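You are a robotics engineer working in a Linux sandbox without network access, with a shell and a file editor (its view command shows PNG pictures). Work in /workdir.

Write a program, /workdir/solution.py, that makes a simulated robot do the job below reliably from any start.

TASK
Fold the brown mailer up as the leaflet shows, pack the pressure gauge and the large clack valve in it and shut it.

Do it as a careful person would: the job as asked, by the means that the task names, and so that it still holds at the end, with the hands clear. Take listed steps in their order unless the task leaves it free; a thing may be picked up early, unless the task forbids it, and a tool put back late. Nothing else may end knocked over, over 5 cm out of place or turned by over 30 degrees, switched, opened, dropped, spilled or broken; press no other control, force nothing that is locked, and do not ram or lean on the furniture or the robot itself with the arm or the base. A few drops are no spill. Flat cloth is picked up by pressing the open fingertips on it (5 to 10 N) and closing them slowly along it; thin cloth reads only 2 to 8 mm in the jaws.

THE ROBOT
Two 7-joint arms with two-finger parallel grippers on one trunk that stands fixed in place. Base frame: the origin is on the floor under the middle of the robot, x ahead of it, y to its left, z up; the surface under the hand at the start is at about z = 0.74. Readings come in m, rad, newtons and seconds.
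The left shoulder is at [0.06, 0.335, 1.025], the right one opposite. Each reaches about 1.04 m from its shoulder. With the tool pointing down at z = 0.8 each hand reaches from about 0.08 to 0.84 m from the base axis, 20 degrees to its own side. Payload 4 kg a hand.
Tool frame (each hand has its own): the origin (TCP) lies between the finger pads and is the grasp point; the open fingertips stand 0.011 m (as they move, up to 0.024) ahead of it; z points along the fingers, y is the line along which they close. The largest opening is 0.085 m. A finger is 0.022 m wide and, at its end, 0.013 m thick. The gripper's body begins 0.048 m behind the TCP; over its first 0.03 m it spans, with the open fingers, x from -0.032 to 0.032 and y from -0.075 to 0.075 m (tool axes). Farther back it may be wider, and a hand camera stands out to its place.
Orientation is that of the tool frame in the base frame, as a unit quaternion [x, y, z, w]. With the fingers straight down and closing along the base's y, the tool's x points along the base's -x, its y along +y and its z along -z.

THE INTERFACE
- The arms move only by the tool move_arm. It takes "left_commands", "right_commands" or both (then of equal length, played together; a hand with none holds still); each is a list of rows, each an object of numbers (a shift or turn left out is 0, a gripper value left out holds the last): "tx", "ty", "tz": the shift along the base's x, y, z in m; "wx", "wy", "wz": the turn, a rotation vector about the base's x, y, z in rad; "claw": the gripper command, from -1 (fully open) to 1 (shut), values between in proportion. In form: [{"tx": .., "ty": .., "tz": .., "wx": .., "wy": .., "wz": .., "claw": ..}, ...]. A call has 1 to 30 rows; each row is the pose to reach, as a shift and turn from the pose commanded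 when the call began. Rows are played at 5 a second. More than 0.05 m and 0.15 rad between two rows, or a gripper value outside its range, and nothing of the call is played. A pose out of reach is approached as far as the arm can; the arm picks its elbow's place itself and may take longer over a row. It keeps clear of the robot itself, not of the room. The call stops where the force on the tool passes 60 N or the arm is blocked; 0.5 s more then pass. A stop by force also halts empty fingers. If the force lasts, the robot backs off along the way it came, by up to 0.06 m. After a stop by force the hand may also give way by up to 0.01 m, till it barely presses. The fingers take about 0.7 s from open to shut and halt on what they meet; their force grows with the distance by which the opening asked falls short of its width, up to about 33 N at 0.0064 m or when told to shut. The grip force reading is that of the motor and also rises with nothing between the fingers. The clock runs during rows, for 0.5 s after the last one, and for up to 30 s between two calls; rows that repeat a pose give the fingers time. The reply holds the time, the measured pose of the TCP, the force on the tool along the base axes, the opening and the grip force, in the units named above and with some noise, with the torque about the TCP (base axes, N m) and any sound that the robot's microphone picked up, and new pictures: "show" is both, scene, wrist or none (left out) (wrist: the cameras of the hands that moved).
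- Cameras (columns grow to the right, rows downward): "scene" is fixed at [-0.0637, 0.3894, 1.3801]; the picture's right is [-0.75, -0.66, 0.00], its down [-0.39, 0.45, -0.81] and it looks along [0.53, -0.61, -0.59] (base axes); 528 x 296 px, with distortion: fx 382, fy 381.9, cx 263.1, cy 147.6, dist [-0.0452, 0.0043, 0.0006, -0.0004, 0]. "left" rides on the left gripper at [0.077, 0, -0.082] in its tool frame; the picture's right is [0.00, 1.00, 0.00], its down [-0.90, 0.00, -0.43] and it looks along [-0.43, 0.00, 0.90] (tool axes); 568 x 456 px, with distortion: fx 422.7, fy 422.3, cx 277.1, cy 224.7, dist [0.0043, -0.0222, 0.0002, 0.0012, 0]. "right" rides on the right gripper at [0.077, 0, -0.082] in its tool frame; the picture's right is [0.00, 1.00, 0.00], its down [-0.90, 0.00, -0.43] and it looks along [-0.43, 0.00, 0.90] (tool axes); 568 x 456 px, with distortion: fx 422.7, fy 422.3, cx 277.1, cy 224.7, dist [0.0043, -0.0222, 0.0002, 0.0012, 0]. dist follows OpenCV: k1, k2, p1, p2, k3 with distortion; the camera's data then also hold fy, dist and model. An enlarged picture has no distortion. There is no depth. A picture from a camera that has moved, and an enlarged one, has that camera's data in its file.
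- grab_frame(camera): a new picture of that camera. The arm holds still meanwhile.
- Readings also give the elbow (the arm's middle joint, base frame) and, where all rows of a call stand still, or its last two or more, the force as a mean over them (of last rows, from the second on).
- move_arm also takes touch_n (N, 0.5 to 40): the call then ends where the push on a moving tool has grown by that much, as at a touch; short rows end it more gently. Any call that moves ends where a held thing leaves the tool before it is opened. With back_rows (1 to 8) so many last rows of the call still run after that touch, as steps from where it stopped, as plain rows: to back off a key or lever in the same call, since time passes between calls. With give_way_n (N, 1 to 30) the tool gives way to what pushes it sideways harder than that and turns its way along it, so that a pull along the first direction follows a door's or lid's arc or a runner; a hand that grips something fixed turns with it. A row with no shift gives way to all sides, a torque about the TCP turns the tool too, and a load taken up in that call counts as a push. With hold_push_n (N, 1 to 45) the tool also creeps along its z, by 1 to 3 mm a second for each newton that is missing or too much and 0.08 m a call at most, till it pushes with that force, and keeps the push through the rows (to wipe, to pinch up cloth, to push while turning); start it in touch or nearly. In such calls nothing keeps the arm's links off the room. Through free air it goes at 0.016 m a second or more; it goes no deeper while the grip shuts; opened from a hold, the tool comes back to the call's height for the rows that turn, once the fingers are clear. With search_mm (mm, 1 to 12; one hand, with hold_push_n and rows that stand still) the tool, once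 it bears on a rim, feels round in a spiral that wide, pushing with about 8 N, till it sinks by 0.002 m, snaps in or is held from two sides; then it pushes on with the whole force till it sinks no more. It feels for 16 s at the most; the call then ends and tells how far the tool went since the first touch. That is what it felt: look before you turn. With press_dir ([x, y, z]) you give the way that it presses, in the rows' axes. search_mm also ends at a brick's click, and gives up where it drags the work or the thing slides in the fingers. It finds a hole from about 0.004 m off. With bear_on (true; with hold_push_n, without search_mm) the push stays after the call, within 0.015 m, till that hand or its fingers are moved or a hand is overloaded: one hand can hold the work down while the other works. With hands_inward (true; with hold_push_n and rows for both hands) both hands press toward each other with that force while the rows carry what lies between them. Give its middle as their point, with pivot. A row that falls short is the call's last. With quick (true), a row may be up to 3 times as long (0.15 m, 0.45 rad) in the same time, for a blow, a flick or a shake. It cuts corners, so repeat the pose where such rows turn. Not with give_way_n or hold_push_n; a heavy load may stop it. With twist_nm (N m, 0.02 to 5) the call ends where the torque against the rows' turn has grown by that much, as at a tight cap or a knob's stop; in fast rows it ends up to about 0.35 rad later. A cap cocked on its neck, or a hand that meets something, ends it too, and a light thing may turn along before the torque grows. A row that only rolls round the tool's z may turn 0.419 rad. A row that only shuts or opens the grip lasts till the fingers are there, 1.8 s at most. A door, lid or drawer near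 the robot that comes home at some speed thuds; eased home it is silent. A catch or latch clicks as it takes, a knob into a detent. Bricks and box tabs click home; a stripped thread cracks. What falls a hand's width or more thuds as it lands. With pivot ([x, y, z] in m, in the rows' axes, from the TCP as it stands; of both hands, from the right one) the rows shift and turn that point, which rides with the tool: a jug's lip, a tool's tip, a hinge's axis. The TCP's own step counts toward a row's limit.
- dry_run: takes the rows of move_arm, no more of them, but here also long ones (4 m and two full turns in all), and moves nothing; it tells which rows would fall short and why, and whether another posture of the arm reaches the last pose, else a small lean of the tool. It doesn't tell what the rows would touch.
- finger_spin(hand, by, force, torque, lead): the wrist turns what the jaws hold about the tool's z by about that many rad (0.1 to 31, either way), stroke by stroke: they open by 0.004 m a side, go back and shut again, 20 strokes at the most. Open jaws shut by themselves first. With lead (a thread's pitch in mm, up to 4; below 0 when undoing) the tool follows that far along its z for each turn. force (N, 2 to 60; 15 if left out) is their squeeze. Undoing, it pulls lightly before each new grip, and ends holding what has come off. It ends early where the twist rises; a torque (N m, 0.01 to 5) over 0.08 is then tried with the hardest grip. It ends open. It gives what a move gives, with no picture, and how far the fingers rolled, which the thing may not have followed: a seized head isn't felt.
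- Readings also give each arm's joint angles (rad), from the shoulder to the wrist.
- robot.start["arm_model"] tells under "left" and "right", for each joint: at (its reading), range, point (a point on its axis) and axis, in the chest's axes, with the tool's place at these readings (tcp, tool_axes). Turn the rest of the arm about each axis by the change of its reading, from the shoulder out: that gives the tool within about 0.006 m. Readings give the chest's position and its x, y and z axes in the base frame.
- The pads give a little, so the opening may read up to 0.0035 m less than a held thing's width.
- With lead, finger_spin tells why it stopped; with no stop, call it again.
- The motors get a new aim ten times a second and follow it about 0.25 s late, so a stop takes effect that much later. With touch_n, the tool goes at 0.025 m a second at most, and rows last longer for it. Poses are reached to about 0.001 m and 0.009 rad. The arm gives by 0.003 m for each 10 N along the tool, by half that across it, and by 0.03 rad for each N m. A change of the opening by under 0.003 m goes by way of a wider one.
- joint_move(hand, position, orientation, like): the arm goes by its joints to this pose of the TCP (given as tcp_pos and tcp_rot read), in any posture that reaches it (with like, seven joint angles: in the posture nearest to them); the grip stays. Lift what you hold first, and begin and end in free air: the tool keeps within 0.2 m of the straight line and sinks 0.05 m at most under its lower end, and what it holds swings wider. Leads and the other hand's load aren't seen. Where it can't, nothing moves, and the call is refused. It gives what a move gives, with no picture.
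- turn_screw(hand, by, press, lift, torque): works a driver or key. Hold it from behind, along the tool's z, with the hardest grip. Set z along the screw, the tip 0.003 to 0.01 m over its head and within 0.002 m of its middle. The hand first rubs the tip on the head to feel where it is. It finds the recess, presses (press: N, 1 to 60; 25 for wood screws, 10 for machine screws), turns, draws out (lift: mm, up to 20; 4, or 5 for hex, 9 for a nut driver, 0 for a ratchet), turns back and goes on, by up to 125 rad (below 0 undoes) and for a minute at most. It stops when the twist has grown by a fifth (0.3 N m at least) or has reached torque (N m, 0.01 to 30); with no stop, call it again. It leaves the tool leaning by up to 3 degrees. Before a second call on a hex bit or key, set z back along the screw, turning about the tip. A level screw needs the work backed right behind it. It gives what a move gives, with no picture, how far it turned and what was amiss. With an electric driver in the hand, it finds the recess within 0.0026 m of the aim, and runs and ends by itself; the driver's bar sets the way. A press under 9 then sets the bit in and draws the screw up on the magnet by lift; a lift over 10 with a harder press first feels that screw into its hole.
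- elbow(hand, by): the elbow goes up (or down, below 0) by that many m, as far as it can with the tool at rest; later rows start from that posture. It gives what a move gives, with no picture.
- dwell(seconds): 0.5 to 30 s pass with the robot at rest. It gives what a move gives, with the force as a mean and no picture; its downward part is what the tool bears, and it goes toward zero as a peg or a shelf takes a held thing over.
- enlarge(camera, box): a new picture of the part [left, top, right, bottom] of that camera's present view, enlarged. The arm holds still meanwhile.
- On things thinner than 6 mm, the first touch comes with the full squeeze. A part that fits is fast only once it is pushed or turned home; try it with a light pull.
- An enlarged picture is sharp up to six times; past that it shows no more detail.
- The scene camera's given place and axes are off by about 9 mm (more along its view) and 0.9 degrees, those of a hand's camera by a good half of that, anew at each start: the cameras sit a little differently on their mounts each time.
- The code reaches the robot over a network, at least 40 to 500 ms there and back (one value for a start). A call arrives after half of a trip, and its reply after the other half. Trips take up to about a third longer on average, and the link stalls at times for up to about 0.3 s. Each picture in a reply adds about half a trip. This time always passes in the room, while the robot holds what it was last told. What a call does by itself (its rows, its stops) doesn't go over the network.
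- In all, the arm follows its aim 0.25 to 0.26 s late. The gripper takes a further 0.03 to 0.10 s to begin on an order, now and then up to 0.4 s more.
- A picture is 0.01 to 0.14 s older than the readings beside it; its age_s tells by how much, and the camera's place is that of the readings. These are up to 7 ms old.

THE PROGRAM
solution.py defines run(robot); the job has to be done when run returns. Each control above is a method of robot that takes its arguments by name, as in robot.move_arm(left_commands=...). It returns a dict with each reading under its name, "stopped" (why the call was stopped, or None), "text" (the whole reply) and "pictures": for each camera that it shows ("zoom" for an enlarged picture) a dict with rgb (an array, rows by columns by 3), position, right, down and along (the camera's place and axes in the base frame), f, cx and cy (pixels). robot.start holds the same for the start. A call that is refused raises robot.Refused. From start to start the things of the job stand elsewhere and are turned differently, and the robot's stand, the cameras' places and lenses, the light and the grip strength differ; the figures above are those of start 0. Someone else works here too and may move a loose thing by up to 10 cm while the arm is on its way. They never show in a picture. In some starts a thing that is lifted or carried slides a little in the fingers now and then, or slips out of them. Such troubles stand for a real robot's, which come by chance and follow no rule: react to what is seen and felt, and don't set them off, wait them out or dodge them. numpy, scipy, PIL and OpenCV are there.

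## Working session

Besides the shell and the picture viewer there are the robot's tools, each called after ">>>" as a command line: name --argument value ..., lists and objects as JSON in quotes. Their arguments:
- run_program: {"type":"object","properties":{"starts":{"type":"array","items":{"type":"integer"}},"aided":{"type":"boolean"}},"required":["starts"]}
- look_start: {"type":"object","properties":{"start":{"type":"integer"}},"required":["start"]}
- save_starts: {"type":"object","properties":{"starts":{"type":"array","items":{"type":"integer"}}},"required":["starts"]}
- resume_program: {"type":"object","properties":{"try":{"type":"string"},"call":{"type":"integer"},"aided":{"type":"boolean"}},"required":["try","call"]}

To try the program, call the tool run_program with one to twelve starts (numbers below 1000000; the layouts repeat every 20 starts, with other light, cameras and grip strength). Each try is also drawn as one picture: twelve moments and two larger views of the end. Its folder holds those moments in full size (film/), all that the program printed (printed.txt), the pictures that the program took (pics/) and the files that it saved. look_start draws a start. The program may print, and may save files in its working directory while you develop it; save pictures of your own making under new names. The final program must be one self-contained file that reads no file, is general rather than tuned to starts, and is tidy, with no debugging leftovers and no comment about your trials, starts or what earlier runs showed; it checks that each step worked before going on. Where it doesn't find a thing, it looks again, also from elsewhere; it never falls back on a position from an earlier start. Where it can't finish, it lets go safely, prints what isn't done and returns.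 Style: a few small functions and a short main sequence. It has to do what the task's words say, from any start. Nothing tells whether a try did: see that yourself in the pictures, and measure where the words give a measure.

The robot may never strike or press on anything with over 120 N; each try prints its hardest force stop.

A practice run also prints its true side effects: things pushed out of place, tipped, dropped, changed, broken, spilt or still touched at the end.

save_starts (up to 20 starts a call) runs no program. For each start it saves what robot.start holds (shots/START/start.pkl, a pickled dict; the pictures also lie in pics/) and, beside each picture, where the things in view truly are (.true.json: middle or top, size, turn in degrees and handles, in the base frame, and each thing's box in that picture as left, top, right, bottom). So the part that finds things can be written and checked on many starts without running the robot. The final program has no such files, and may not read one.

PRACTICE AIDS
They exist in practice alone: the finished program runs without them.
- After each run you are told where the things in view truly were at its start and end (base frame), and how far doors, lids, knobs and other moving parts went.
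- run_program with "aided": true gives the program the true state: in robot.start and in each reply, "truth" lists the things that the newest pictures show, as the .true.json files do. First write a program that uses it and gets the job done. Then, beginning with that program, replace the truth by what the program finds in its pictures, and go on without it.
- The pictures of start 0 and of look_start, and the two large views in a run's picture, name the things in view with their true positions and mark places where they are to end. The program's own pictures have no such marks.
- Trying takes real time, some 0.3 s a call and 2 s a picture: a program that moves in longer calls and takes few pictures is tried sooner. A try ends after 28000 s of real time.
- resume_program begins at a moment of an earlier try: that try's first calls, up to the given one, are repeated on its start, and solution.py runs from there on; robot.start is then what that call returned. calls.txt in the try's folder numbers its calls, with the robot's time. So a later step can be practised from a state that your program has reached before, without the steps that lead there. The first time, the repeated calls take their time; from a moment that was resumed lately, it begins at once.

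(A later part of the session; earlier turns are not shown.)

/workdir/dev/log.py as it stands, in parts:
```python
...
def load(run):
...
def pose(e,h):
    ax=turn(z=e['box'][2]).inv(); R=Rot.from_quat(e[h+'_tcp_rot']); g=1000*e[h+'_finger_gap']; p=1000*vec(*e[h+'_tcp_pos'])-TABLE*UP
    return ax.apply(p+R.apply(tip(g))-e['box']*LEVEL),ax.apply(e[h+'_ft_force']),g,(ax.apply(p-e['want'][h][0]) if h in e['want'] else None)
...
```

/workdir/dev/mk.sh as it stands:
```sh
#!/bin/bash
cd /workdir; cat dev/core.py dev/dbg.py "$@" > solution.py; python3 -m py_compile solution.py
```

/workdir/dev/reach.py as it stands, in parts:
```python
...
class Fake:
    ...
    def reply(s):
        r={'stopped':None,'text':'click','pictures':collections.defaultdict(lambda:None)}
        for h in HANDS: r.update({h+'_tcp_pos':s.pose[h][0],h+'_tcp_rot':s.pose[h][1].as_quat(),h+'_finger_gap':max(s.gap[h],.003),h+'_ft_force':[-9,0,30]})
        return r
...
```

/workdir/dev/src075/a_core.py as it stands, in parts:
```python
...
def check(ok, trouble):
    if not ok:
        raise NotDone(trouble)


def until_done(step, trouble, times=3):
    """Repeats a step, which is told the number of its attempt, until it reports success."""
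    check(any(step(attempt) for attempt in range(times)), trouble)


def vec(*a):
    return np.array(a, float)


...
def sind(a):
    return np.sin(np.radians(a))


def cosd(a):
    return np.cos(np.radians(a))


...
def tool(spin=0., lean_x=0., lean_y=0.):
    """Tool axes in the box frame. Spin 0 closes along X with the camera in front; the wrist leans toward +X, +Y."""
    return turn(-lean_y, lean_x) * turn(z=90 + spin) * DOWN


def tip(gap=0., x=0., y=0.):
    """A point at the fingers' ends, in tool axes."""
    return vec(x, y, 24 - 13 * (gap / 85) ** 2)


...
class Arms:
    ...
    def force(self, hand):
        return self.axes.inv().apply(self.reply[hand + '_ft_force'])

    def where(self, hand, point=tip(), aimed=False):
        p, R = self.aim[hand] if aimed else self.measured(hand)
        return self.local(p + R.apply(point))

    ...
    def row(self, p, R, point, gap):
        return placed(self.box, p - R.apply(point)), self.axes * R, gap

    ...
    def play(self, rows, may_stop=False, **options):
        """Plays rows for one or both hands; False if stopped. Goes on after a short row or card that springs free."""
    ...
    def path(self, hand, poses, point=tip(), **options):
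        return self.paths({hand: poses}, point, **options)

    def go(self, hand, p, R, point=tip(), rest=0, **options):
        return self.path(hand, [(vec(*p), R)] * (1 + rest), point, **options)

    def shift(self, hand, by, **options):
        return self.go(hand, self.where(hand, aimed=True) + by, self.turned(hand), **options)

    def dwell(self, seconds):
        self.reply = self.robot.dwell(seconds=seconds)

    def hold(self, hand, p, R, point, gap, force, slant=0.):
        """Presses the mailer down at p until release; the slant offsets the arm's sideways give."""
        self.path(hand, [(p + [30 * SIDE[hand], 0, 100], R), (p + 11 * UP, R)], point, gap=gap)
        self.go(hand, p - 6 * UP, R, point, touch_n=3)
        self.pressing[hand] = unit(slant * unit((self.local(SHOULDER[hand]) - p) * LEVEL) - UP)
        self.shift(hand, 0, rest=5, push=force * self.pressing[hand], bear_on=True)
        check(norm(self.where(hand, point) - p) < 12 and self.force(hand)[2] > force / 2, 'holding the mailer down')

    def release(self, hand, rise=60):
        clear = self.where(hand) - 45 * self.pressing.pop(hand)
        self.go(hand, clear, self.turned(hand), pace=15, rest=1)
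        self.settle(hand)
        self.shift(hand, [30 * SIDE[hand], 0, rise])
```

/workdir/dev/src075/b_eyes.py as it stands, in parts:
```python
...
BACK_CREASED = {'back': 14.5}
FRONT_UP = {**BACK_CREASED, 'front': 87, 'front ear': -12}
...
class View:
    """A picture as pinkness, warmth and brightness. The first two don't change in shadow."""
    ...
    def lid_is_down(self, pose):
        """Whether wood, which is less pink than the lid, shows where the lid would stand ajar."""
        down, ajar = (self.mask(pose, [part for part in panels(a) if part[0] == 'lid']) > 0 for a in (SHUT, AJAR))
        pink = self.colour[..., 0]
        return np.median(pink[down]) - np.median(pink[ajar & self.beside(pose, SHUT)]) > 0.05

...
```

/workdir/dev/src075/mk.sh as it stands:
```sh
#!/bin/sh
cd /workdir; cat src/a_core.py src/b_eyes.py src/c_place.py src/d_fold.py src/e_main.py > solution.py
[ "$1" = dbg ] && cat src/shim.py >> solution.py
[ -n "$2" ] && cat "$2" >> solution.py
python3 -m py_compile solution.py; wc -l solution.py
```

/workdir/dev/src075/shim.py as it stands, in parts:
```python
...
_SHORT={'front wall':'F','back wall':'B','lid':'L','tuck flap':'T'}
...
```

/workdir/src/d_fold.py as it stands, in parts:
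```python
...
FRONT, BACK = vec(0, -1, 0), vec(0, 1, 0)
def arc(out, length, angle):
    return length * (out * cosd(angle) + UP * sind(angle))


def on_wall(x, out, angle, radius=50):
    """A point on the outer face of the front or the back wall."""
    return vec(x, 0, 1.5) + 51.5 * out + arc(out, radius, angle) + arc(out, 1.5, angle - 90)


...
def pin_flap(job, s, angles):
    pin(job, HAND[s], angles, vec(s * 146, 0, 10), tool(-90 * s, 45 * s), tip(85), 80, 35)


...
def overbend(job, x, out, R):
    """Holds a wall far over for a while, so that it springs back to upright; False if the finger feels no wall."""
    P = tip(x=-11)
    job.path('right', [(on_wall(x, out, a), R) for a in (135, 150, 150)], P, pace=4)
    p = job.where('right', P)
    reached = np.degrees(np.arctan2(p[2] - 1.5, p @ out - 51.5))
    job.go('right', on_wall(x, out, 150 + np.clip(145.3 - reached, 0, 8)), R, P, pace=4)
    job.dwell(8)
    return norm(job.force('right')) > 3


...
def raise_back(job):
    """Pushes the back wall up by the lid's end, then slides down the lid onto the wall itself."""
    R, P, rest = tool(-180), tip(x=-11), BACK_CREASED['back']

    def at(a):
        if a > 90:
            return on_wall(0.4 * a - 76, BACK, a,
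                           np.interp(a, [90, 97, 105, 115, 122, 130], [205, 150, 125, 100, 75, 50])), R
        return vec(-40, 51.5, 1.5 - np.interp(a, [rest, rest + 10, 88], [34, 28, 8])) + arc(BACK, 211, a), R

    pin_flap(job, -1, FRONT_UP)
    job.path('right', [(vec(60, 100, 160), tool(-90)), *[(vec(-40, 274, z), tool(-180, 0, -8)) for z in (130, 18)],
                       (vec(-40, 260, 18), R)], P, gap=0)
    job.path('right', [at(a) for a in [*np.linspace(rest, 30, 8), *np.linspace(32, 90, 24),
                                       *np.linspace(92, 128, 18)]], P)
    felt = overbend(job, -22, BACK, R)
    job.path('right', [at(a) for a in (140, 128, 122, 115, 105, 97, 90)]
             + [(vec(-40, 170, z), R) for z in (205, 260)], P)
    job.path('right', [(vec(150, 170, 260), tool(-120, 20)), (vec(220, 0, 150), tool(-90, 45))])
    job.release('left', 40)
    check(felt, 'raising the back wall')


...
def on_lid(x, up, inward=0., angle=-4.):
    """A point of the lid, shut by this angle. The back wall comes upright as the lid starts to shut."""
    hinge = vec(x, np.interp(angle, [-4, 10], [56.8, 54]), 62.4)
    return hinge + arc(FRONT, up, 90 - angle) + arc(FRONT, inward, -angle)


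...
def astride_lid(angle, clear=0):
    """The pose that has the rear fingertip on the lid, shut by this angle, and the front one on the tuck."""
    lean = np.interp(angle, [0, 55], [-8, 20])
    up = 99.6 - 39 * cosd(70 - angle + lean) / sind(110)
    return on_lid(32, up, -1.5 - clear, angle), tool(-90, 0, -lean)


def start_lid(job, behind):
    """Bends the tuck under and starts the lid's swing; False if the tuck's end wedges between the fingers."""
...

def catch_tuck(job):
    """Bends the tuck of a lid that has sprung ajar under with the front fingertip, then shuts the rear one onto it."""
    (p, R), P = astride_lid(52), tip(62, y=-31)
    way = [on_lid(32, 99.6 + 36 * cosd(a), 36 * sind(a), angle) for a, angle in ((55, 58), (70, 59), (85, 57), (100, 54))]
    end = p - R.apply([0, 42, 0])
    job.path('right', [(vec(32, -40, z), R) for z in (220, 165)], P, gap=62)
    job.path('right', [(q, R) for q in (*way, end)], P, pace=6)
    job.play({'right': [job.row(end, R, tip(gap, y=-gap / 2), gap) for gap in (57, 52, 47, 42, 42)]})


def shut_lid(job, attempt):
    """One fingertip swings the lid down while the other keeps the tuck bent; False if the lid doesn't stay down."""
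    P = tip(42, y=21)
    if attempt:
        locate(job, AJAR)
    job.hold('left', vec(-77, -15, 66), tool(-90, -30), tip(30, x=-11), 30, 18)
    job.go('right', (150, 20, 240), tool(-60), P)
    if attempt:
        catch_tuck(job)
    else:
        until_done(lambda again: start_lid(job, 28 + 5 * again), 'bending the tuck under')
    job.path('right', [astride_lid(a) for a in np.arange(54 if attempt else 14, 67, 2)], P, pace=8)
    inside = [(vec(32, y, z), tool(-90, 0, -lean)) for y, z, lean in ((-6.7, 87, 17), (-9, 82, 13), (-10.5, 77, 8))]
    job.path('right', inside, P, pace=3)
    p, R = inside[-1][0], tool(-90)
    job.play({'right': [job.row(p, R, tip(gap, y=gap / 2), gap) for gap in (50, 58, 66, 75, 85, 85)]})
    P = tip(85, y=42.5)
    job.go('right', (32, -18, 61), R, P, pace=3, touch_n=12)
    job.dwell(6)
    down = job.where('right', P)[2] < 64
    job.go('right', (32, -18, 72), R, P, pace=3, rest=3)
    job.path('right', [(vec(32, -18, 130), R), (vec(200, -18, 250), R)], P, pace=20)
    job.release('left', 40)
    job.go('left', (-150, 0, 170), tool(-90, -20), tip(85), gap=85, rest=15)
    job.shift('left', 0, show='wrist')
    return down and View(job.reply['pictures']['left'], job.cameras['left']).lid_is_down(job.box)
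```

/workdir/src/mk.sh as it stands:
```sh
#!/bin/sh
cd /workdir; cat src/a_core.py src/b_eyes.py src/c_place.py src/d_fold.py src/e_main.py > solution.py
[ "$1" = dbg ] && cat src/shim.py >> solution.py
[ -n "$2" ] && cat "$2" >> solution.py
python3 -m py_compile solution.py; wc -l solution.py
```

```bash
cd /workdir; for d in runs/077_*; do echo == $d; cat $d/probe.txt; echo; done; python3 dev/log.py 077_start86 'raise_back' 'B L T F' | cut -c1-160 | sed -n '7,30p'; python3 dev/log.py 077_start106 'raise_back' 'B L T F' | cut -c1-160 | sed -n '7,30p'
```

```text
== runs/077_start106
80 f1.0,-0.6 B=72 L=10 T=3 |85 f0.7,0.1 B=78 L=10 T=3 |90 f1.5,0.8 B=83 L=9 T=3 |92 f0.8,0.7 B=86 L=8 T=3 |93.5 f0.5,1.1 B=89 L=7 T=2 |95 f1.4,-0.1 B=90 L=8 T=2 |96 f1.1,0.1 B=92 L=7 T=2 |97 f0.6,0.2 B=93 L=6 T=2 |99 f0.4,0.3 B=95 L=6 T=1 |102 f0.7,1.1 B=99 L=6 T=1 |105 f0.9,0.4 B=102 L=5 T=1 |110 f1.6,0.9 B=107 L=5 T=1 |115 f0.5,0.7 B=112 L=5 T=1 |120 f0.6,0.8 B=118 L=4 T=1 |124 f0.2,2.1 B=123 L=2 T=1 |128 f0.3,0.8 B=127 L=2 T=1 |over f2.0,11.6 B=148 L=1 T=1 |off f-0.1,-0.1 B=88 L=1 T=1 |
== runs/077_start78
80 f1.5,0.4 B=72 L=10 T=3 |85 f0.5,0.3 B=78 L=9 T=3 |90 f0.8,0.2 B=83 L=9 T=3 |92 f1.2,0.6 B=86 L=8 T=3 |93.5 f0.8,0.7 B=88 L=7 T=2 |95 f0.0,-0.5 B=90 L=8 T=3 |96 f-0.2,0.2 B=91 L=7 T=2 |97 f0.1,0.9 B=93 L=7 T=2 |99 f1.6,-0.1 B=95 L=6 T=2 |102 f1.1,-0.1 B=99 L=6 T=1 |105 f1.1,0.1 B=101 L=5 T=1 |110 f0.9,0.6 B=107 L=5 T=1 |115 f0.3,0.9 B=112 L=5 T=1 |120 f0.9,1.6 B=118 L=4 T=1 |124 f0.8,2.1 B=122 L=3 T=1 |128 f-5.4,10.4 B=125 L=2 T=1 |over f2.9,9.5 B=147 L=1 T=1 |off f1.2,-0.2 B=87 L=0 T=1 |
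== runs/077_start86
80 f0.6,0.5 B=72 L=10 T=3 |85 f1.0,0.2 B=78 L=9 T=3 |90 f0.7,-0.6 B=83 L=9 T=3 |92 f0.6,0.5 B=86 L=8 T=3 |93.5 f1.1,0.6 B=88 L=7 T=2 |95 f-0.4,15.7 B=84 L=14 T=-2 |96 f0.2,2.1 B=84 L=18 T=1 |97 f-0.2,6.9 B=75 L=34 T=1 |99 f-0.7,4.7 B=67 L=50 T=1 |102 f-0.2,4.5 B=58 L=68 T=1 |105 f1.1,0.5 B=72 L=56 T=1 |110 f0.7,0.9 B=80 L=55 T=1 |115 f-0.2,2.5 B=85 L=62 T=1 |120 f0.1,4.0 B=86 L=79 T=1 |124 f0.1,7.6 B=81 L=98 T=-1 |128 f5.3,24.6 B=72 L=108 T=-9 |over f-1.8,22.9 B=69 L=143 T=-47 |off f-1.7,0.2 B=48 L=90 T=-25 |
== runs/077_start97
80 f0.8,-0.4 B=72 L=10 T=3 |85 f0.7,-0.6 B=78 L=10 T=3 |90 f-0.2,-0.1 B=83 L=10 T=3 |92 f1.9,0.1 B=86 L=8 T=3 |93.5 f0.6,0.5 B=89 L=7 T=2 |95 f1.0,0.4 B=90 L=7 T=2 |96 f0.2,-0.4 B=92 L=7 T=2 |97 f0.5,0.6 B=93 L=6 T=2 |99 f0.1,-0.2 B=95 L=6 T=1 |102 f0.8,0.9 B=99 L=6 T=1 |105 f0.2,-0.3 B=102 L=5 T=1 |110 f1.2,1.2 B=107 L=5 T=1 |115 f1.8,1.1 B=113 L=5 T=1 |120 f1.5,1.6 B=118 L=4 T=1 |124 f0.8,2.0 B=122 L=3 T=1 |128 f-4.5,9.7 B=126 L=2 T=1 |over f4.0,8.5 B=147 L=1 T=1 |off f-0.1,0.0 B=87 L=1 T=1 |
== runs/077_start99
80 f0.5,-1.1 B=72 L=10 T=3 |85 f0.9,-0.1 B=78 L=10 T=3 |90 f1.3,-1.1 B=83 L=9 T=3 |92 f1.3,1.6 B=86 L=8 T=3 |93.5 f0.3,0.3 B=88 L=7 T=2 |95 f0.8,0.3 B=90 L=8 T=3 |96 f-0.2,0.0 B=91 L=7 T=3 |97 f-0.0,1.0 B=92 L=7 T=2 |99 f0.6,-0.1 B=95 L=6 T=2 |102 f1.0,-0.1 B=98 L=6 T=1 |105 f0.8,0.4 B=102 L=5 T=1 |110 f1.0,0.2 B=108 L=5 T=1 |115 f1.1,0.8 B=112 L=5 T=1 |120 f0.3,1.7 B=117 L=4 T=1 |124 f0.3,2.3 B=122 L=3 T=1 |128 f-5.3,12.0 B=125 L=2 T=1 |over f2.8,9.4 B=147 L=1 T=1 |off f0.6,-0.1 B=86 L=1 T=1 |
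101 t290 raise_back:1186 R -35,275,133.8 g0.0 f0,0,-1 | T=0 F=87 L=0 B=18
102 t292 raise_back:1186 R -39,276,19.5 g0.0 f0,5,2 e1,5,1 | T=0 L=0 F=87 B=19
103 t299 raise_back:1188 R -39,100,200.2 g0.0 f0,1,0 | T=3 L=10 F=87 B=72
104 t300 raise_back:1190 R -39,82,203.4 g0.0 f0,1,0 | T=3 L=9 F=87 B=78
105 t302 raise_back:1190 R -39,63,205.7 g0.0 f-1,1,-1 | T=3 L=9 F=87 B=83
106 t304 raise_back:1190 R -39,59,191.1 g0.0 f0,1,0 | T=3 L=8 F=87 B=86
107 t305 raise_back:1190 R -38,54,179.3 g0.0 f0,1,1 | T=2 L=7 F=87 B=88
108 t307 raise_back:1190 R -39,53,175.8 g0.0 f0,0,16 e-1,3,9 | T=-2 L=14 F=87 B=84
109 t308 raise_back:1190 R -37,50,159.9 g0.0 f-1,0,2 e0,2,1 | T=1 L=18 B=84 F=87
110 t309 raise_back:1190 R -37,48,154.8 g0.0 f0,0,7 e0,2,4 | T=1 L=34 B=75 F=87
111 t311 raise_back:1190 R -37,43,146.9 g0.0 f-1,-1,5 e-1,1,3 | T=1 L=50 B=67 F=87
112 t312 raise_back:1190 R -36,37,134.6 g0.0 f-2,0,4 | T=1 L=68 B=58 F=87
113 t313 raise_back:1190 R -34,33,123.2 g0.0 f0,1,0 | T=1 L=56 B=72 F=87
114 t315 raise_back:1190 R -31,26,108.0 g0.0 f1,1,1 | L=55 T=1 B=80 F=87
115 t317 raise_back:1190 R -29,22,93.8 g0.0 f0,0,2 | L=62 T=1 B=85 F=87
116 t318 raise_back:1190 R -29,24,75.0 g0.0 f-2,0,4 e-1,1,2 | L=79 B=86 T=1 F=87
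117 t320 raise_back:1190 R -28,27,63.7 g0.0 f-1,0,8 e-1,2,4 | L=98 B=81 T=-1 F=88
118 t321 raise_back:1190 R -28,38,60.9 g0.0 f0,5,25 e-2,8,14 | L=108 B=72 T=-9 F=97
119 t324 overbend:756 R -25,22,38.4 g0.0 f-1,-4,22 e-3,2,11 | L=139 B=66 T=-34 F=48
120 t325 overbend:759 R -25,21,36.2 g0.0 f-1,-2,28 e-3,4,14 | L=140 B=69 T=-43 F=48
121 t333 dwell:200 L -145,-2,9.6 g84.8 f0,-3,34 R -25,21,33.3 g0.0 f0,-2,23 | L=143 B=69 T=-47 F=48
122 t337 raise_back:1192 R -39,183,261.6 g0.0 f0,-2,0 e1,2,2 | F=70 B=48 L=90 T=-25
98 t228 raise_back:1186 R -33,272,132.9 g0.0 f0,1,0 e2,-2,0 | T=0 F=87 L=0 B=15
99 t230 raise_back:1186 R -41,272,19.2 g0.0 f0,-1,0 | T=0 L=-1 F=87 B=15
100 t236 raise_back:1188 R -40,98,198.7 g0.0 f0,1,-1 | T=3 L=10 F=87 B=72
101 t237 raise_back:1190 R -39,80,202.9 g0.0 f0,1,0 | T=3 L=10 F=87 B=78
102 t239 raise_back:1190 R -40,62,205.1 g0.0 f0,2,1 | T=3 L=9 F=87 B=83
103 t240 raise_back:1190 R -39,57,191.0 g0.0 f1,1,1 | T=3 L=8 F=87 B=86
104 t242 raise_back:1190 R -38,53,177.8 g0.0 f0,0,1 | T=2 L=7 F=87 B=89
105 t243 raise_back:1190 R -38,50,166.9 g0.0 f0,1,0 | T=2 L=8 B=90 F=87
106 t244 raise_back:1190 R -37,48,159.1 g0.0 f0,1,0 | T=2 L=7 B=92 F=87
107 t245 raise_back:1190 R -37,46,150.1 g0.0 f0,1,0 | T=2 L=6 B=93 F=87
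108 t247 raise_back:1190 R -36,41,143.6 g0.0 f0,0,0 | T=1 L=6 B=95 F=87
109 t248 raise_back:1190 R -35,35,133.0 g0.0 f0,1,1 | T=1 L=6 B=99 F=87
110 t249 raise_back:1190 R -33,32,122.1 g0.0 f1,1,0 | L=5 T=1 B=102 F=87
111 t250 raise_back:1190 R -31,25,108.7 g0.0 f0,2,1 | L=5 T=1 B=107 F=87
112 t252 raise_back:1190 R -31,22,93.1 g0.0 f1,0,1 | L=5 T=1 B=112 F=87
113 t253 raise_back:1190 R -27,23,73.6 g0.0 f0,1,1 | L=4 B=118 T=1 F=87
114 t255 raise_back:1190 R -26,25,59.2 g0.0 f-1,0,2 | L=2 B=123 F=87 T=1
115 t256 raise_back:1190 R -25,27,49.6 g0.0 f-1,0,1 e0,-2,3 | B=127 L=2 F=87 T=1
116 t258 overbend:756 R -21,25,33.4 g0.0 f1,4,10 e1,4,6 | B=140 L=1 F=87 T=1
117 t259 overbend:759 R -22,23,31.3 g0.0 f2,4,17 e0,5,8 | B=144 L=1 F=87 T=1
118 t268 dwell:200 L -147,-1,9.7 g83.1 f-1,-1,35 R -22,20,27.9 g0.0 f1,2,12 | B=148 L=1 F=87 T=1
119 t271 raise_back:1192 R -42,182,261.6 g0.0 f1,0,0 e-2,1,2 | T=1 F=87 B=88 L=1
```

```bash
cd /workdir; cat > my/i4.py <<'EOF'
import sys; sys.path.insert(0,'/workdir/dev')
from log import *
o={'raise_front':[], 'raise_back':[]}
for g in sys.argv[1:]:
  for r in sorted(glob.glob('/workdir/runs/'+g)):
    if not glob.glob(r+"/log.pkl"): continue
    L=load(r.split('/')[-1])
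    for i,e in enumerate(L):
        if e['call']=='dwell' and 'overbend' in L[i-1]['tag']:
            k='raise_front' if not o['raise_front'] or len(o['raise_front'])==len(o['raise_back']) else 'raise_back'
            p,f,gp,d=pose(e,'right'); o[k].append('%.0f'%norm(f))
for k in o: print(k,' '.join(o[k]))
EOF
python3 my/i4.py '071_*' '072_*' '073_*' '074_*' '076_*' '077_*'; cat src/b_eyes.py
```

```text
raise_front 10 11 11 9 10 9 11 9 9 10 10 10 10 10 9 9 8 9 9 9 9 10 9 11 9 10 9 10 10 9 10 10 9 11 9
raise_back 11 9 10 9 9 10 11 10 12 11 11 9 10 10 10 10 10 9 11 9 10 10 24 10 9 8 11 10 11 10 12 10 23 9 10


# ---------------------------------------------------------------- seeing

# Right half of the blank: each panel's parent, the place of its crease, and its corners. The lid lies toward +Y.
PANELS = {
    'floor': (None, None, [(0, -51.5), (83.5, -51.5), (83.5, 51.5), (0, 51.5)]),
    'front': ('floor', (0, -51.5), [(0, -51.5), (81, -51.5), (81, -112.4), (0, -112.4)]),
    'back': ('floor', (0, 51.5), [(0, 51.5), (81, 51.5), (81, 112.4), (0, 112.4)]),
    'lid': ('back', (0, 112.4), [(0, 112.4), (72, 112.4), (72, 212), (0, 212)]),
    'tuck': ('lid', (0, 212), [(0, 212), (68, 212), (67.5, 247), (63, 259), (50, 266.4), (0, 266.4)]),
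    'wing': ('lid', (72, 0), [(72, 113), (85, 117), (100, 128), (124, 157), (124, 187), (72, 206)]),
    'front ear': ('front', (80, 0), [(80, -54), (127.3, -54), (127.3, -94), (104, -108.5), (80, -110)]),
    'back ear': ('back', (80, 0), [(80, 54), (127.3, 54), (127.3, 94), (104, 108.5), (80, 110)]),
    'outer': ('floor', (83.5, 0), [(83.5, -53), (144.5, -53), (144.5, 53), (83.5, 53)]),
    'strip': ('outer', (144.5, 0), [(144.5, -49), (151, -49), (151, 49), (144.5, 49)]),
    'inner': ('strip', (151, 0), [(151, -49), (210, -46), (210, 46), (151, 49)]),
}
FLAT = {}
BACK_CREASED = {'back': 14.5}
FRONT_UP = {**BACK_CREASED, 'front': 87, 'front ear': -12}
EARS_OUT = {'front': 87, 'back': 87, 'front ear': -12, 'back ear': -12}
WALLS = {'front': 87, 'back': 87, 'front ear': 85, 'back ear': 85}
TRAY = {'front': 85, 'back': 85, 'front ear': 90, 'back ear': 90, 'outer': 90, 'strip': 90, 'inner': 90}
FLAPS = {**TRAY, 'wing': 95, 'tuck': 60}
AJAR = {**FLAPS, 'lid': 60}
SHUT = {**TRAY, 'back': 91, 'lid': 90, 'wing': 90, 'tuck': 90}

# Each thing's width across its x, and its look from above: discs and bars, each with its pinkness and warmth over wood.
THINGS = {
    'clack valve': (33, [((-16, -21), (3, 21), (0, 0.25)), ((3, -4), (17, 4), (-0.35, 0.55))]),
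    'pressure gauge': (38, [((-4, -32), (4, 0), (-0.3, 0.5)), ((0, 0), 19, (-0.2, 0.3)), ((0, 0), 17, (0.13, -0.35))]),
}
LIKENESS = 0.62

# Flat card is pinker than wood, the foot of a wall also warmer and darker: weights and limits for such a step.
SUNLIT = vec(1, 0, 0), vec(1, 0.25, 0.9)
SHADED = vec(1, 0.6, -0.15), vec(1, 0.7, 0.9)

CELL = 4
PLAN = np.stack([*np.meshgrid(np.arange(0, 960, CELL), np.arange(-720, 560, CELL)), np.zeros((320, 240))], -1)


def panels(angles):
    """Yields each panel's name and the corners of its two faces, with the creases at these angles."""
    for name, (_, _, corners) in PANELS.items():
        faces, link = np.array([(x, y, z) for z in (0, 3) for x, y in corners], float), name
        while link != 'floor':
            parent, crease, _ = PANELS[link]
            fold, pivot = turn(*np.cross(unit([*crease, 0]), UP) * angles.get(link, 0)), vec(*crease, 1.5)
            faces, link = fold.apply(faces - pivot) + pivot, parent
        for s in (-1, 1):
            yield name, (faces * [s, 1, 1]).reshape(2, -1, 3)


def sure_edges(angles):
    """Yields the edges of the panels that lie flat; once the sides are up, the walls' feet and the sides' ends."""
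    for name, faces in panels(angles):
        lying = name != 'floor' and faces[..., 2].max() < 5
        for a, b in zip(faces.reshape(-1, 3), np.roll(faces, 1, 1).reshape(-1, 3)):
            if lying or 'outer' in angles and (name == 'outer' or max(a[2], b[2]) < 5):
                yield a, b


def cells(points):
    """Columns and rows in the plan of the table."""
    return np.int32(np.round((np.asarray(points)[..., :2] - PLAN[0, 0, :2]) / CELL))


def cover(*poses):
    """The cells of the plan that the flat blank covers in these poses."""
    mask = np.zeros(PLAN.shape[:2], np.uint8)
    for _, faces in panels(FLAT):
        for pose in poses:
            cv2.fillConvexPoly(mask, cells(placed(pose, faces[0])), 1)
    return mask


def distance_from(mask):
    return CELL * cv2.distanceTransform(np.uint8(mask == 0), cv2.DIST_L2, 5)


def slopes(image):
    return np.nan_to_num(np.stack(np.gradient(cv2.GaussianBlur(np.float32(image), (0, 0), 1), axis=(0, 1)), -1))


class Camera:
    """What is learnt about a hand's camera: how it sits on its mount, and how the table's wood looks to it."""

    def __init__(self):
        self.mount, self.wood = np.zeros(6), None


class View:
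    """A picture as pinkness, warmth and brightness. The first two don't change in shadow."""

    def __init__(self, picture, camera):
        self.lens, self.camera = picture, camera
        self.position = 1000 * vec(*picture['position']) - TABLE * UP
        self.axes = np.array([picture[k] for k in ('right', 'down', 'along')], float).T
        light = np.log(cv2.GaussianBlur(picture['rgb'].astype(np.float32), (0, 0), 0.8) + 2)
        self.colour = light @ np.float32([[1, 1, 1 / 3], [-2, 0, 1 / 3], [1, -1, 1 / 3]])

    def project(self, points):
        lens, mount = self.lens, self.camera.mount
        p = turn(*mount[3:]).apply((points.reshape(-1, 3) - self.position) @ self.axes - mount[:3])
        x, y = np.clip(p[:, :2].T / np.maximum(p[:, 2], 1), -1.2, 1.2)
        (k1, k2, p1, p2, k3), r2 = lens['dist'], x * x + y * y
        k = 1 + r2 * (k1 + r2 * (k2 + r2 * k3))
        u = lens['cx'] + lens['f'] * (x * k + 2 * p1 * x * y + p2 * (r2 + 2 * x * x))
        v = lens['cy'] + lens['fy'] * (y * k + 2 * p2 * x * y + p1 * (r2 + 2 * y * y))
        return np.stack([u, v], -1).reshape(*points.shape[:-1], 2)

    def at(self, pixels):
        return cv2.remap(self.colour, np.float32(pixels), None, cv2.INTER_LINEAR, borderValue=[np.nan] * 3)

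    def plan(self):
        return self.at(self.project(PLAN))

    def mask(self, pose, parts, scale=1):
        mask = np.zeros(scale * np.array(self.colour.shape[:2]), np.uint8)
        for _, faces in parts:
            corners = self.project(placed(pose, faces.reshape(-1, 3)))
            cv2.fillConvexPoly(mask, cv2.convexHull(np.int32(16 * scale * corners)), 1, shift=4)
        return mask

    def outline(self, pose, angles):
        """Points where sure edges form the mailer's outline in this view, with their pixels and outward normals."""
        points, along = np.array([(a + unit(b - a) * t, unit(b - a)) for a, b in sure_edges(angles)
                                  for t in np.arange(3, norm(b - a) - 2, 5)]).transpose(1, 0, 2)
        pixels, mask = self.project(placed(pose, points)), self.mask(pose, panels(angles), 2)
        normals = (self.project(placed(pose, points + along)) - pixels)[:, ::-1] * [1, -1]
        normals /= norm(normals, axis=1, keepdims=True) + 1e-9

        def covered(d):
            return cv2.remap(mask, np.float32(2 * (pixels + d * normals))[None], None, cv2.INTER_NEAREST)[0] > 0

        normals[~covered(-3)] *= -1
        keep = covered(-3) & ~covered(1.2) & ~covered(8)
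        return points[keep], pixels[keep], normals[keep]

    def edges(self, pose, angles, reach):
        """Moves each point of the outline, by up to reach pixels, to the step from card to wood."""
        points, pixels, normals = self.outline(pose, angles)
        if len(points) == 0:
            return points, pixels, normals
        offsets = np.arange(-reach - 5, reach + 5.1, 0.5)
        lines = pixels[:, None] + normals[:, None] * offsets[:, None]
        across = np.mean([self.at(lines + d * normals[:, None, ::-1] * [1, -1]) for d in (-2, 0, 2)], 0)
        step = cv2.filter2D(across, -1, np.float32([[1] * 10 + [0] + [-1] * 10]) / 10)[:, 10:-10]
        weights, limits = SHADED if 'outer' in angles else SUNLIT
        score = np.nan_to_num(step @ weights * (abs(step) < limits).all(2))
        found = np.isfinite(step).all((1, 2)) & (score.max(1) > 0.04)
        return points[found], (pixels + normals * offsets[10 + score.argmax(1), None])[found], normals[found]

    def beside(self, pose, angles):
        return cv2.dilate(self.mask(pose, panels(angles)), np.ones((15, 15))) == 0

    def left_behind(self, pose, before, after):
        """Whether the former place of any panel still shows card."""
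        pink, warm, bright = np.moveaxis(cv2.blur(self.colour, (5, 5)) - self.camera.wood, 2, 0)
        card, bare = (pink > 0.06) & (abs(warm) < 0.25) & (bright > -1.2), self.beside(pose, after)
        places = [bare & (self.mask(pose, [part]) > 0) for part in panels(before)]
        return any(place.sum() > 150 and card[place].mean() > 0.7 for place in places)

    def lid_is_down(self, pose):
        """Whether wood, which is less pink than the lid, shows where the lid would stand ajar."""
        down, ajar = (self.mask(pose, [part for part in panels(a) if part[0] == 'lid']) > 0 for a in (SHUT, AJAR))
        pink = self.colour[..., 0]
        return np.median(pink[down]) - np.median(pink[ajar & self.beside(pose, SHUT)]) > 0.05

    def find(self, name):
        """The best match for a thing that lies on wood or card: its score, place and yaw."""
        height = self.position[2]
        x, y = np.meshgrid(np.arange(-60, 1.2 * height, 2), np.arange(-0.9 * height, 0.9 * height, 2))
        ahead = np.degrees(np.arctan2(*self.axes[1::-1, 2]))
        grid = placed((*self.position[:2], ahead), np.dstack([x, y, 0 * x + 10]))
        colour = np.float32(self.at(self.project(grid)) - self.camera.wood)
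        on_wood = cv2.blur(np.float32(abs(colour[..., 1]) < 0.3), (37, 37))[18:-18, 18:-18] > 0.6
        colour = np.clip(np.nan_to_num(colour[..., :2]), -0.6, 0.6) * (colour[..., 2:] > -1.2)
        scores = {thing: on_wood * np.array([cv2.matchTemplate(colour, sketch(thing, yaw), cv2.TM_CCOEFF_NORMED)
                                             for yaw in range(0, 360, 8)]) for thing in THINGS}
        best_nearby = cv2.dilate(np.max(list(scores.values()), (0, 1)), np.ones((25, 25)))
        score = scores[name] * (scores[name] >= best_nearby)
        k, row, column = np.unravel_index(score.argmax(), score.shape)
        return score.max(), grid[row + 18, column + 18] * LEVEL, ahead + 8 * k


def sketch(name, yaw):
    image = np.zeros((74, 74, 2), np.float32)
    for start, end, colour in THINGS[name][1]:
        draw = cv2.circle if np.isscalar(end) else cv2.rectangle
        draw(image, np.add(start, 37), end if np.isscalar(end) else np.add(end, 37), colour, -1)
    image = cv2.warpAffine(image, cv2.getRotationMatrix2D((37, 37), -yaw, 1), (74, 74))
    return cv2.resize(image, (37, 37), interpolation=cv2.INTER_AREA)


def search(views):
    """The pose at which the flat blank's outline best matches the steps in pinkness on the table."""
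    field, found = 0, []
    for view in views:
        slope = slopes(view.plan())
        calm = (norm(slope[:, :, 1], axis=2) < 0.05) & (norm(slope[:, :, 2], axis=2) < 0.12)
        field = field + np.clip(slope[:, :, 0], -0.04, 0.04) * calm[..., None]
    for yaw in range(-180, 180, 4):
        shape = slopes(cover((*PLAN[70, 70, :2], yaw))[:141, :141])
        score = cv2.matchTemplate(np.float32(field), shape, cv2.TM_CCORR)
        row, column = np.unravel_index(score.argmax(), score.shape)
        found.append((score.max(), *PLAN[row + 70, column + 70, :2], yaw))
    return vec(*max(found)[1:])


def fit(views, pose, angles=FLAT, cameras=()):
    """Fits the mailer's pose, and the cameras' mounts, to its outline; also gives the share of it that agrees."""
    for reach in (28, 14, 7, 4):
        marks, guess = [(view, *view.edges(pose, angles, reach)) for view in views], pose

        def misses(x):
            for k, camera in enumerate(cameras):
                camera.mount = x[3 + 6 * k:9 + 6 * k].copy()
            return np.concatenate([np.sum((view.project(placed(x, points)) - pixels) * normals, 1)
                                   for view, points, pixels, normals in marks if len(points)]
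                                  + [camera.mount / [3, 3, 4, 0.4, 0.4, 0.4] for camera in cameras]
                                  + [(x[:3] - guess) / [30, 30, 8]])

        x = np.concatenate([pose, *[camera.mount for camera in cameras]])
        x = least_squares(misses, x, loss='cauchy', f_scale=reach / 5).x
        pose, agreeing = x[:3], np.sum(abs(misses(x)[:-len(x)]) < 2)
    return pose, agreeing / max(40, sum(len(view.outline(pose, angles)[0]) for view in views))
```

```bash
cd /workdir; python3 - <<'EOF'
p='src/d_fold.py'; s=open(p).read()
def rep(a,b):
    global s
    assert s.count(a)==1,a
    s=s.replace(a,b)
rep('''"""Holds a wall far over for a while, so that it springs back to upright; False if the finger feels no wall."""''',
    '''"""Holds a wall far over for a while, so that it springs back to upright; False unless it pushes back as one."""''')
rep("return norm(job.force('right')) > 3\n","return 3 < norm(job.force('right')) < 19\n")
rep('''"""Pushes the back wall up by the lid's end, then slides down the lid onto the wall itself."""''',
    '''"""Pushes the back wall up by the lid's end and, once the lid leans clear of the hand, slides down to the wall."""''')
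rep('''            return on_wall(0.4 * a - 76, BACK, a,
                           np.interp(a, [90, 97, 105, 115, 122, 130], [205, 150, 125, 100, 75, 50])), R''',
    '''            return on_wall(0.4 * a - 76, BACK, a, np.interp(a, [106, 113, 124, 130], [205, 150, 75, 50])), R''')
rep("for a in (140, 128, 122, 115, 105, 97, 90)]","for a in (140, 128, 124, 113, 106, 97, 90)]")
i=s.index('def catch_tuck'); j=s.index('def shut_lid')
s=s[:i]+'''def catch_tuck(job):
    """Takes up a lid that has sprung ajar: the front fingertip bends the tuck under, the rear one closes on the lid."""
    (p, R), P = astride_lid(52), tip(62, y=-31)
    way = [on_lid(32, 99.6 + 36 * cosd(tuck), 36 * sind(tuck), lid) + 3 * BACK
           for tuck, lid in ((55, 58), (70, 59), (85, 57), (100, 54))]
    end = p + 3 * BACK - R.apply([0, 42, 0])
    job.path('right', [(vec(32, -37, z), R) for z in (220, 165)], P, gap=62)
    job.path('right', [(q, R) for q in (*way, end)], P, pace=6)
    job.play({'right': [job.row(end, R, tip(gap, y=-gap / 2), gap) for gap in (57, 52, 47, 42, 42)]})


'''+s[j:]
rep("np.arange(54 if attempt else 14, 67, 2)","np.arange(58 if attempt else 14, 67, 2)")
open(p,'w').write(s)
EOF
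awk 'length>120{print FILENAME":"FNR}' src/[a-e]*.py
cat > my/x.py <<'EOF'
_F=open('probe.txt','w')
def show(job,tag,keys='B L T',hand='right'):
    A={_SHORT.get(x['name'][13:]):x.get('now') for x in job.reply.get('truth') or []}
    print(tag,'f%.0f,%.0f'%(*job.force(hand)[1:],),' '.join('%s=%.0f'%(k,A[k]) for k in keys.split() if k in A),job.reply['stopped'] and 'STOP' or '',file=_F,flush=True,end='|')
def raise_back(job):
    R, P, rest = tool(-180), tip(x=-11), BACK_CREASED['back']
    def at(a):
        if a > 90:
            return on_wall(0.4 * a - 76, BACK, a, np.interp(a, [106, 113, 124, 130], [205, 150, 75, 50])), R
        return vec(-40, 51.5, 1.5 - np.interp(a, [rest, rest + 10, 88], [34, 28, 8])) + arc(BACK, 211, a), R
    pin_flap(job, -1, FRONT_UP)
    job.path('right', [(vec(60, 100, 160), tool(-90)), *[(vec(-40, 274, z), tool(-180, 0, -8)) for z in (130, 18)],
                       (vec(-40, 260, 18), R)], P, gap=0)
    job.path('right', [at(a) for a in [*np.linspace(rest, 30, 8), *np.linspace(32, 90, 24),94,98]], P); show(job,'98')
    for a in (102,106,108,109.5,111,113,115,117,120,123,128):
        job.path('right', [at(a)], P, pace=4, may_stop=True); show(job,'%g'%a)
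    felt=overbend(job, -22, BACK, R); show(job,'over')
    job.path('right', [at(a) for a in (140, 128, 124, 113, 106, 97, 90)]
             + [(vec(-40, 170, z), R) for z in (205, 260)], P); show(job,'off')
    job.path('right', [(vec(150, 170, 260), tool(-120, 20)), (vec(220, 0, 150), tool(-90, 45))])
    job.release('left', 40)
    check(felt, 'raising the back wall'); print(file=_F)
_shut=shut_lid
def shut_lid(job,attempt):
    if attempt:
        r=_shut(job,attempt); show(job,'attempt %d %s'%(attempt,r),'L T'); return r
    P = tip(42, y=21)
    job.hold('left', vec(-77, -15, 66), tool(-90, -30), tip(30, x=-11), 30, 18)
    job.go('right', (150, 20, 240), tool(-60), P)
    until_done(lambda again: start_lid(job, 28 + 5 * again), 'bending the tuck under')
    p,R=astride_lid(12)
    job.play({'right': [job.row(p, R, tip(gap, y=gap / 2), gap) for gap in (50, 58, 66, 75, 85, 85)]}); show(job,'open','L T')
    P=tip(85,y=42.5)
    job.path('right', [astride_lid(a) for a in np.arange(14, 67, 2)], P, pace=8, may_stop=True); show(job,'66','L T')
    inside = [(vec(32, y, z), tool(-90, 0, -lean)) for y, z, lean in ((-6.7, 87, 17), (-9, 82, 13), (-10.5, 77, 8))]
    job.path('right', inside, P, pace=3, may_stop=True); show(job,'in','L T')
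    R=tool(-90)
    job.go('right', (32, -18, 61), R, P, pace=3, touch_n=12)
    job.dwell(6); show(job,'press','L T')
    down = job.where('right', P)[2] < 64
    job.go('right', (32, -18, 72), R, P, pace=3, rest=3)
    job.path('right', [(vec(32, -18, 130), R), (vec(200, -18, 250), R)], P, pace=20)
    job.release('left', 40)
    job.go('left', (-150, 0, 170), tool(-90, -20), tip(85), gap=85, rest=15)
    job.shift('left', 0, show='wrist')
    r=down and View(job.reply['pictures']['left'], job.cameras['left']).lid_is_down(job.box)
    show(job,'attempt 0 %s %s'%(down,r),'L T')
    return r
EOF
src/mk.sh dbg my/x.py
```

```text
1221 solution.py
```

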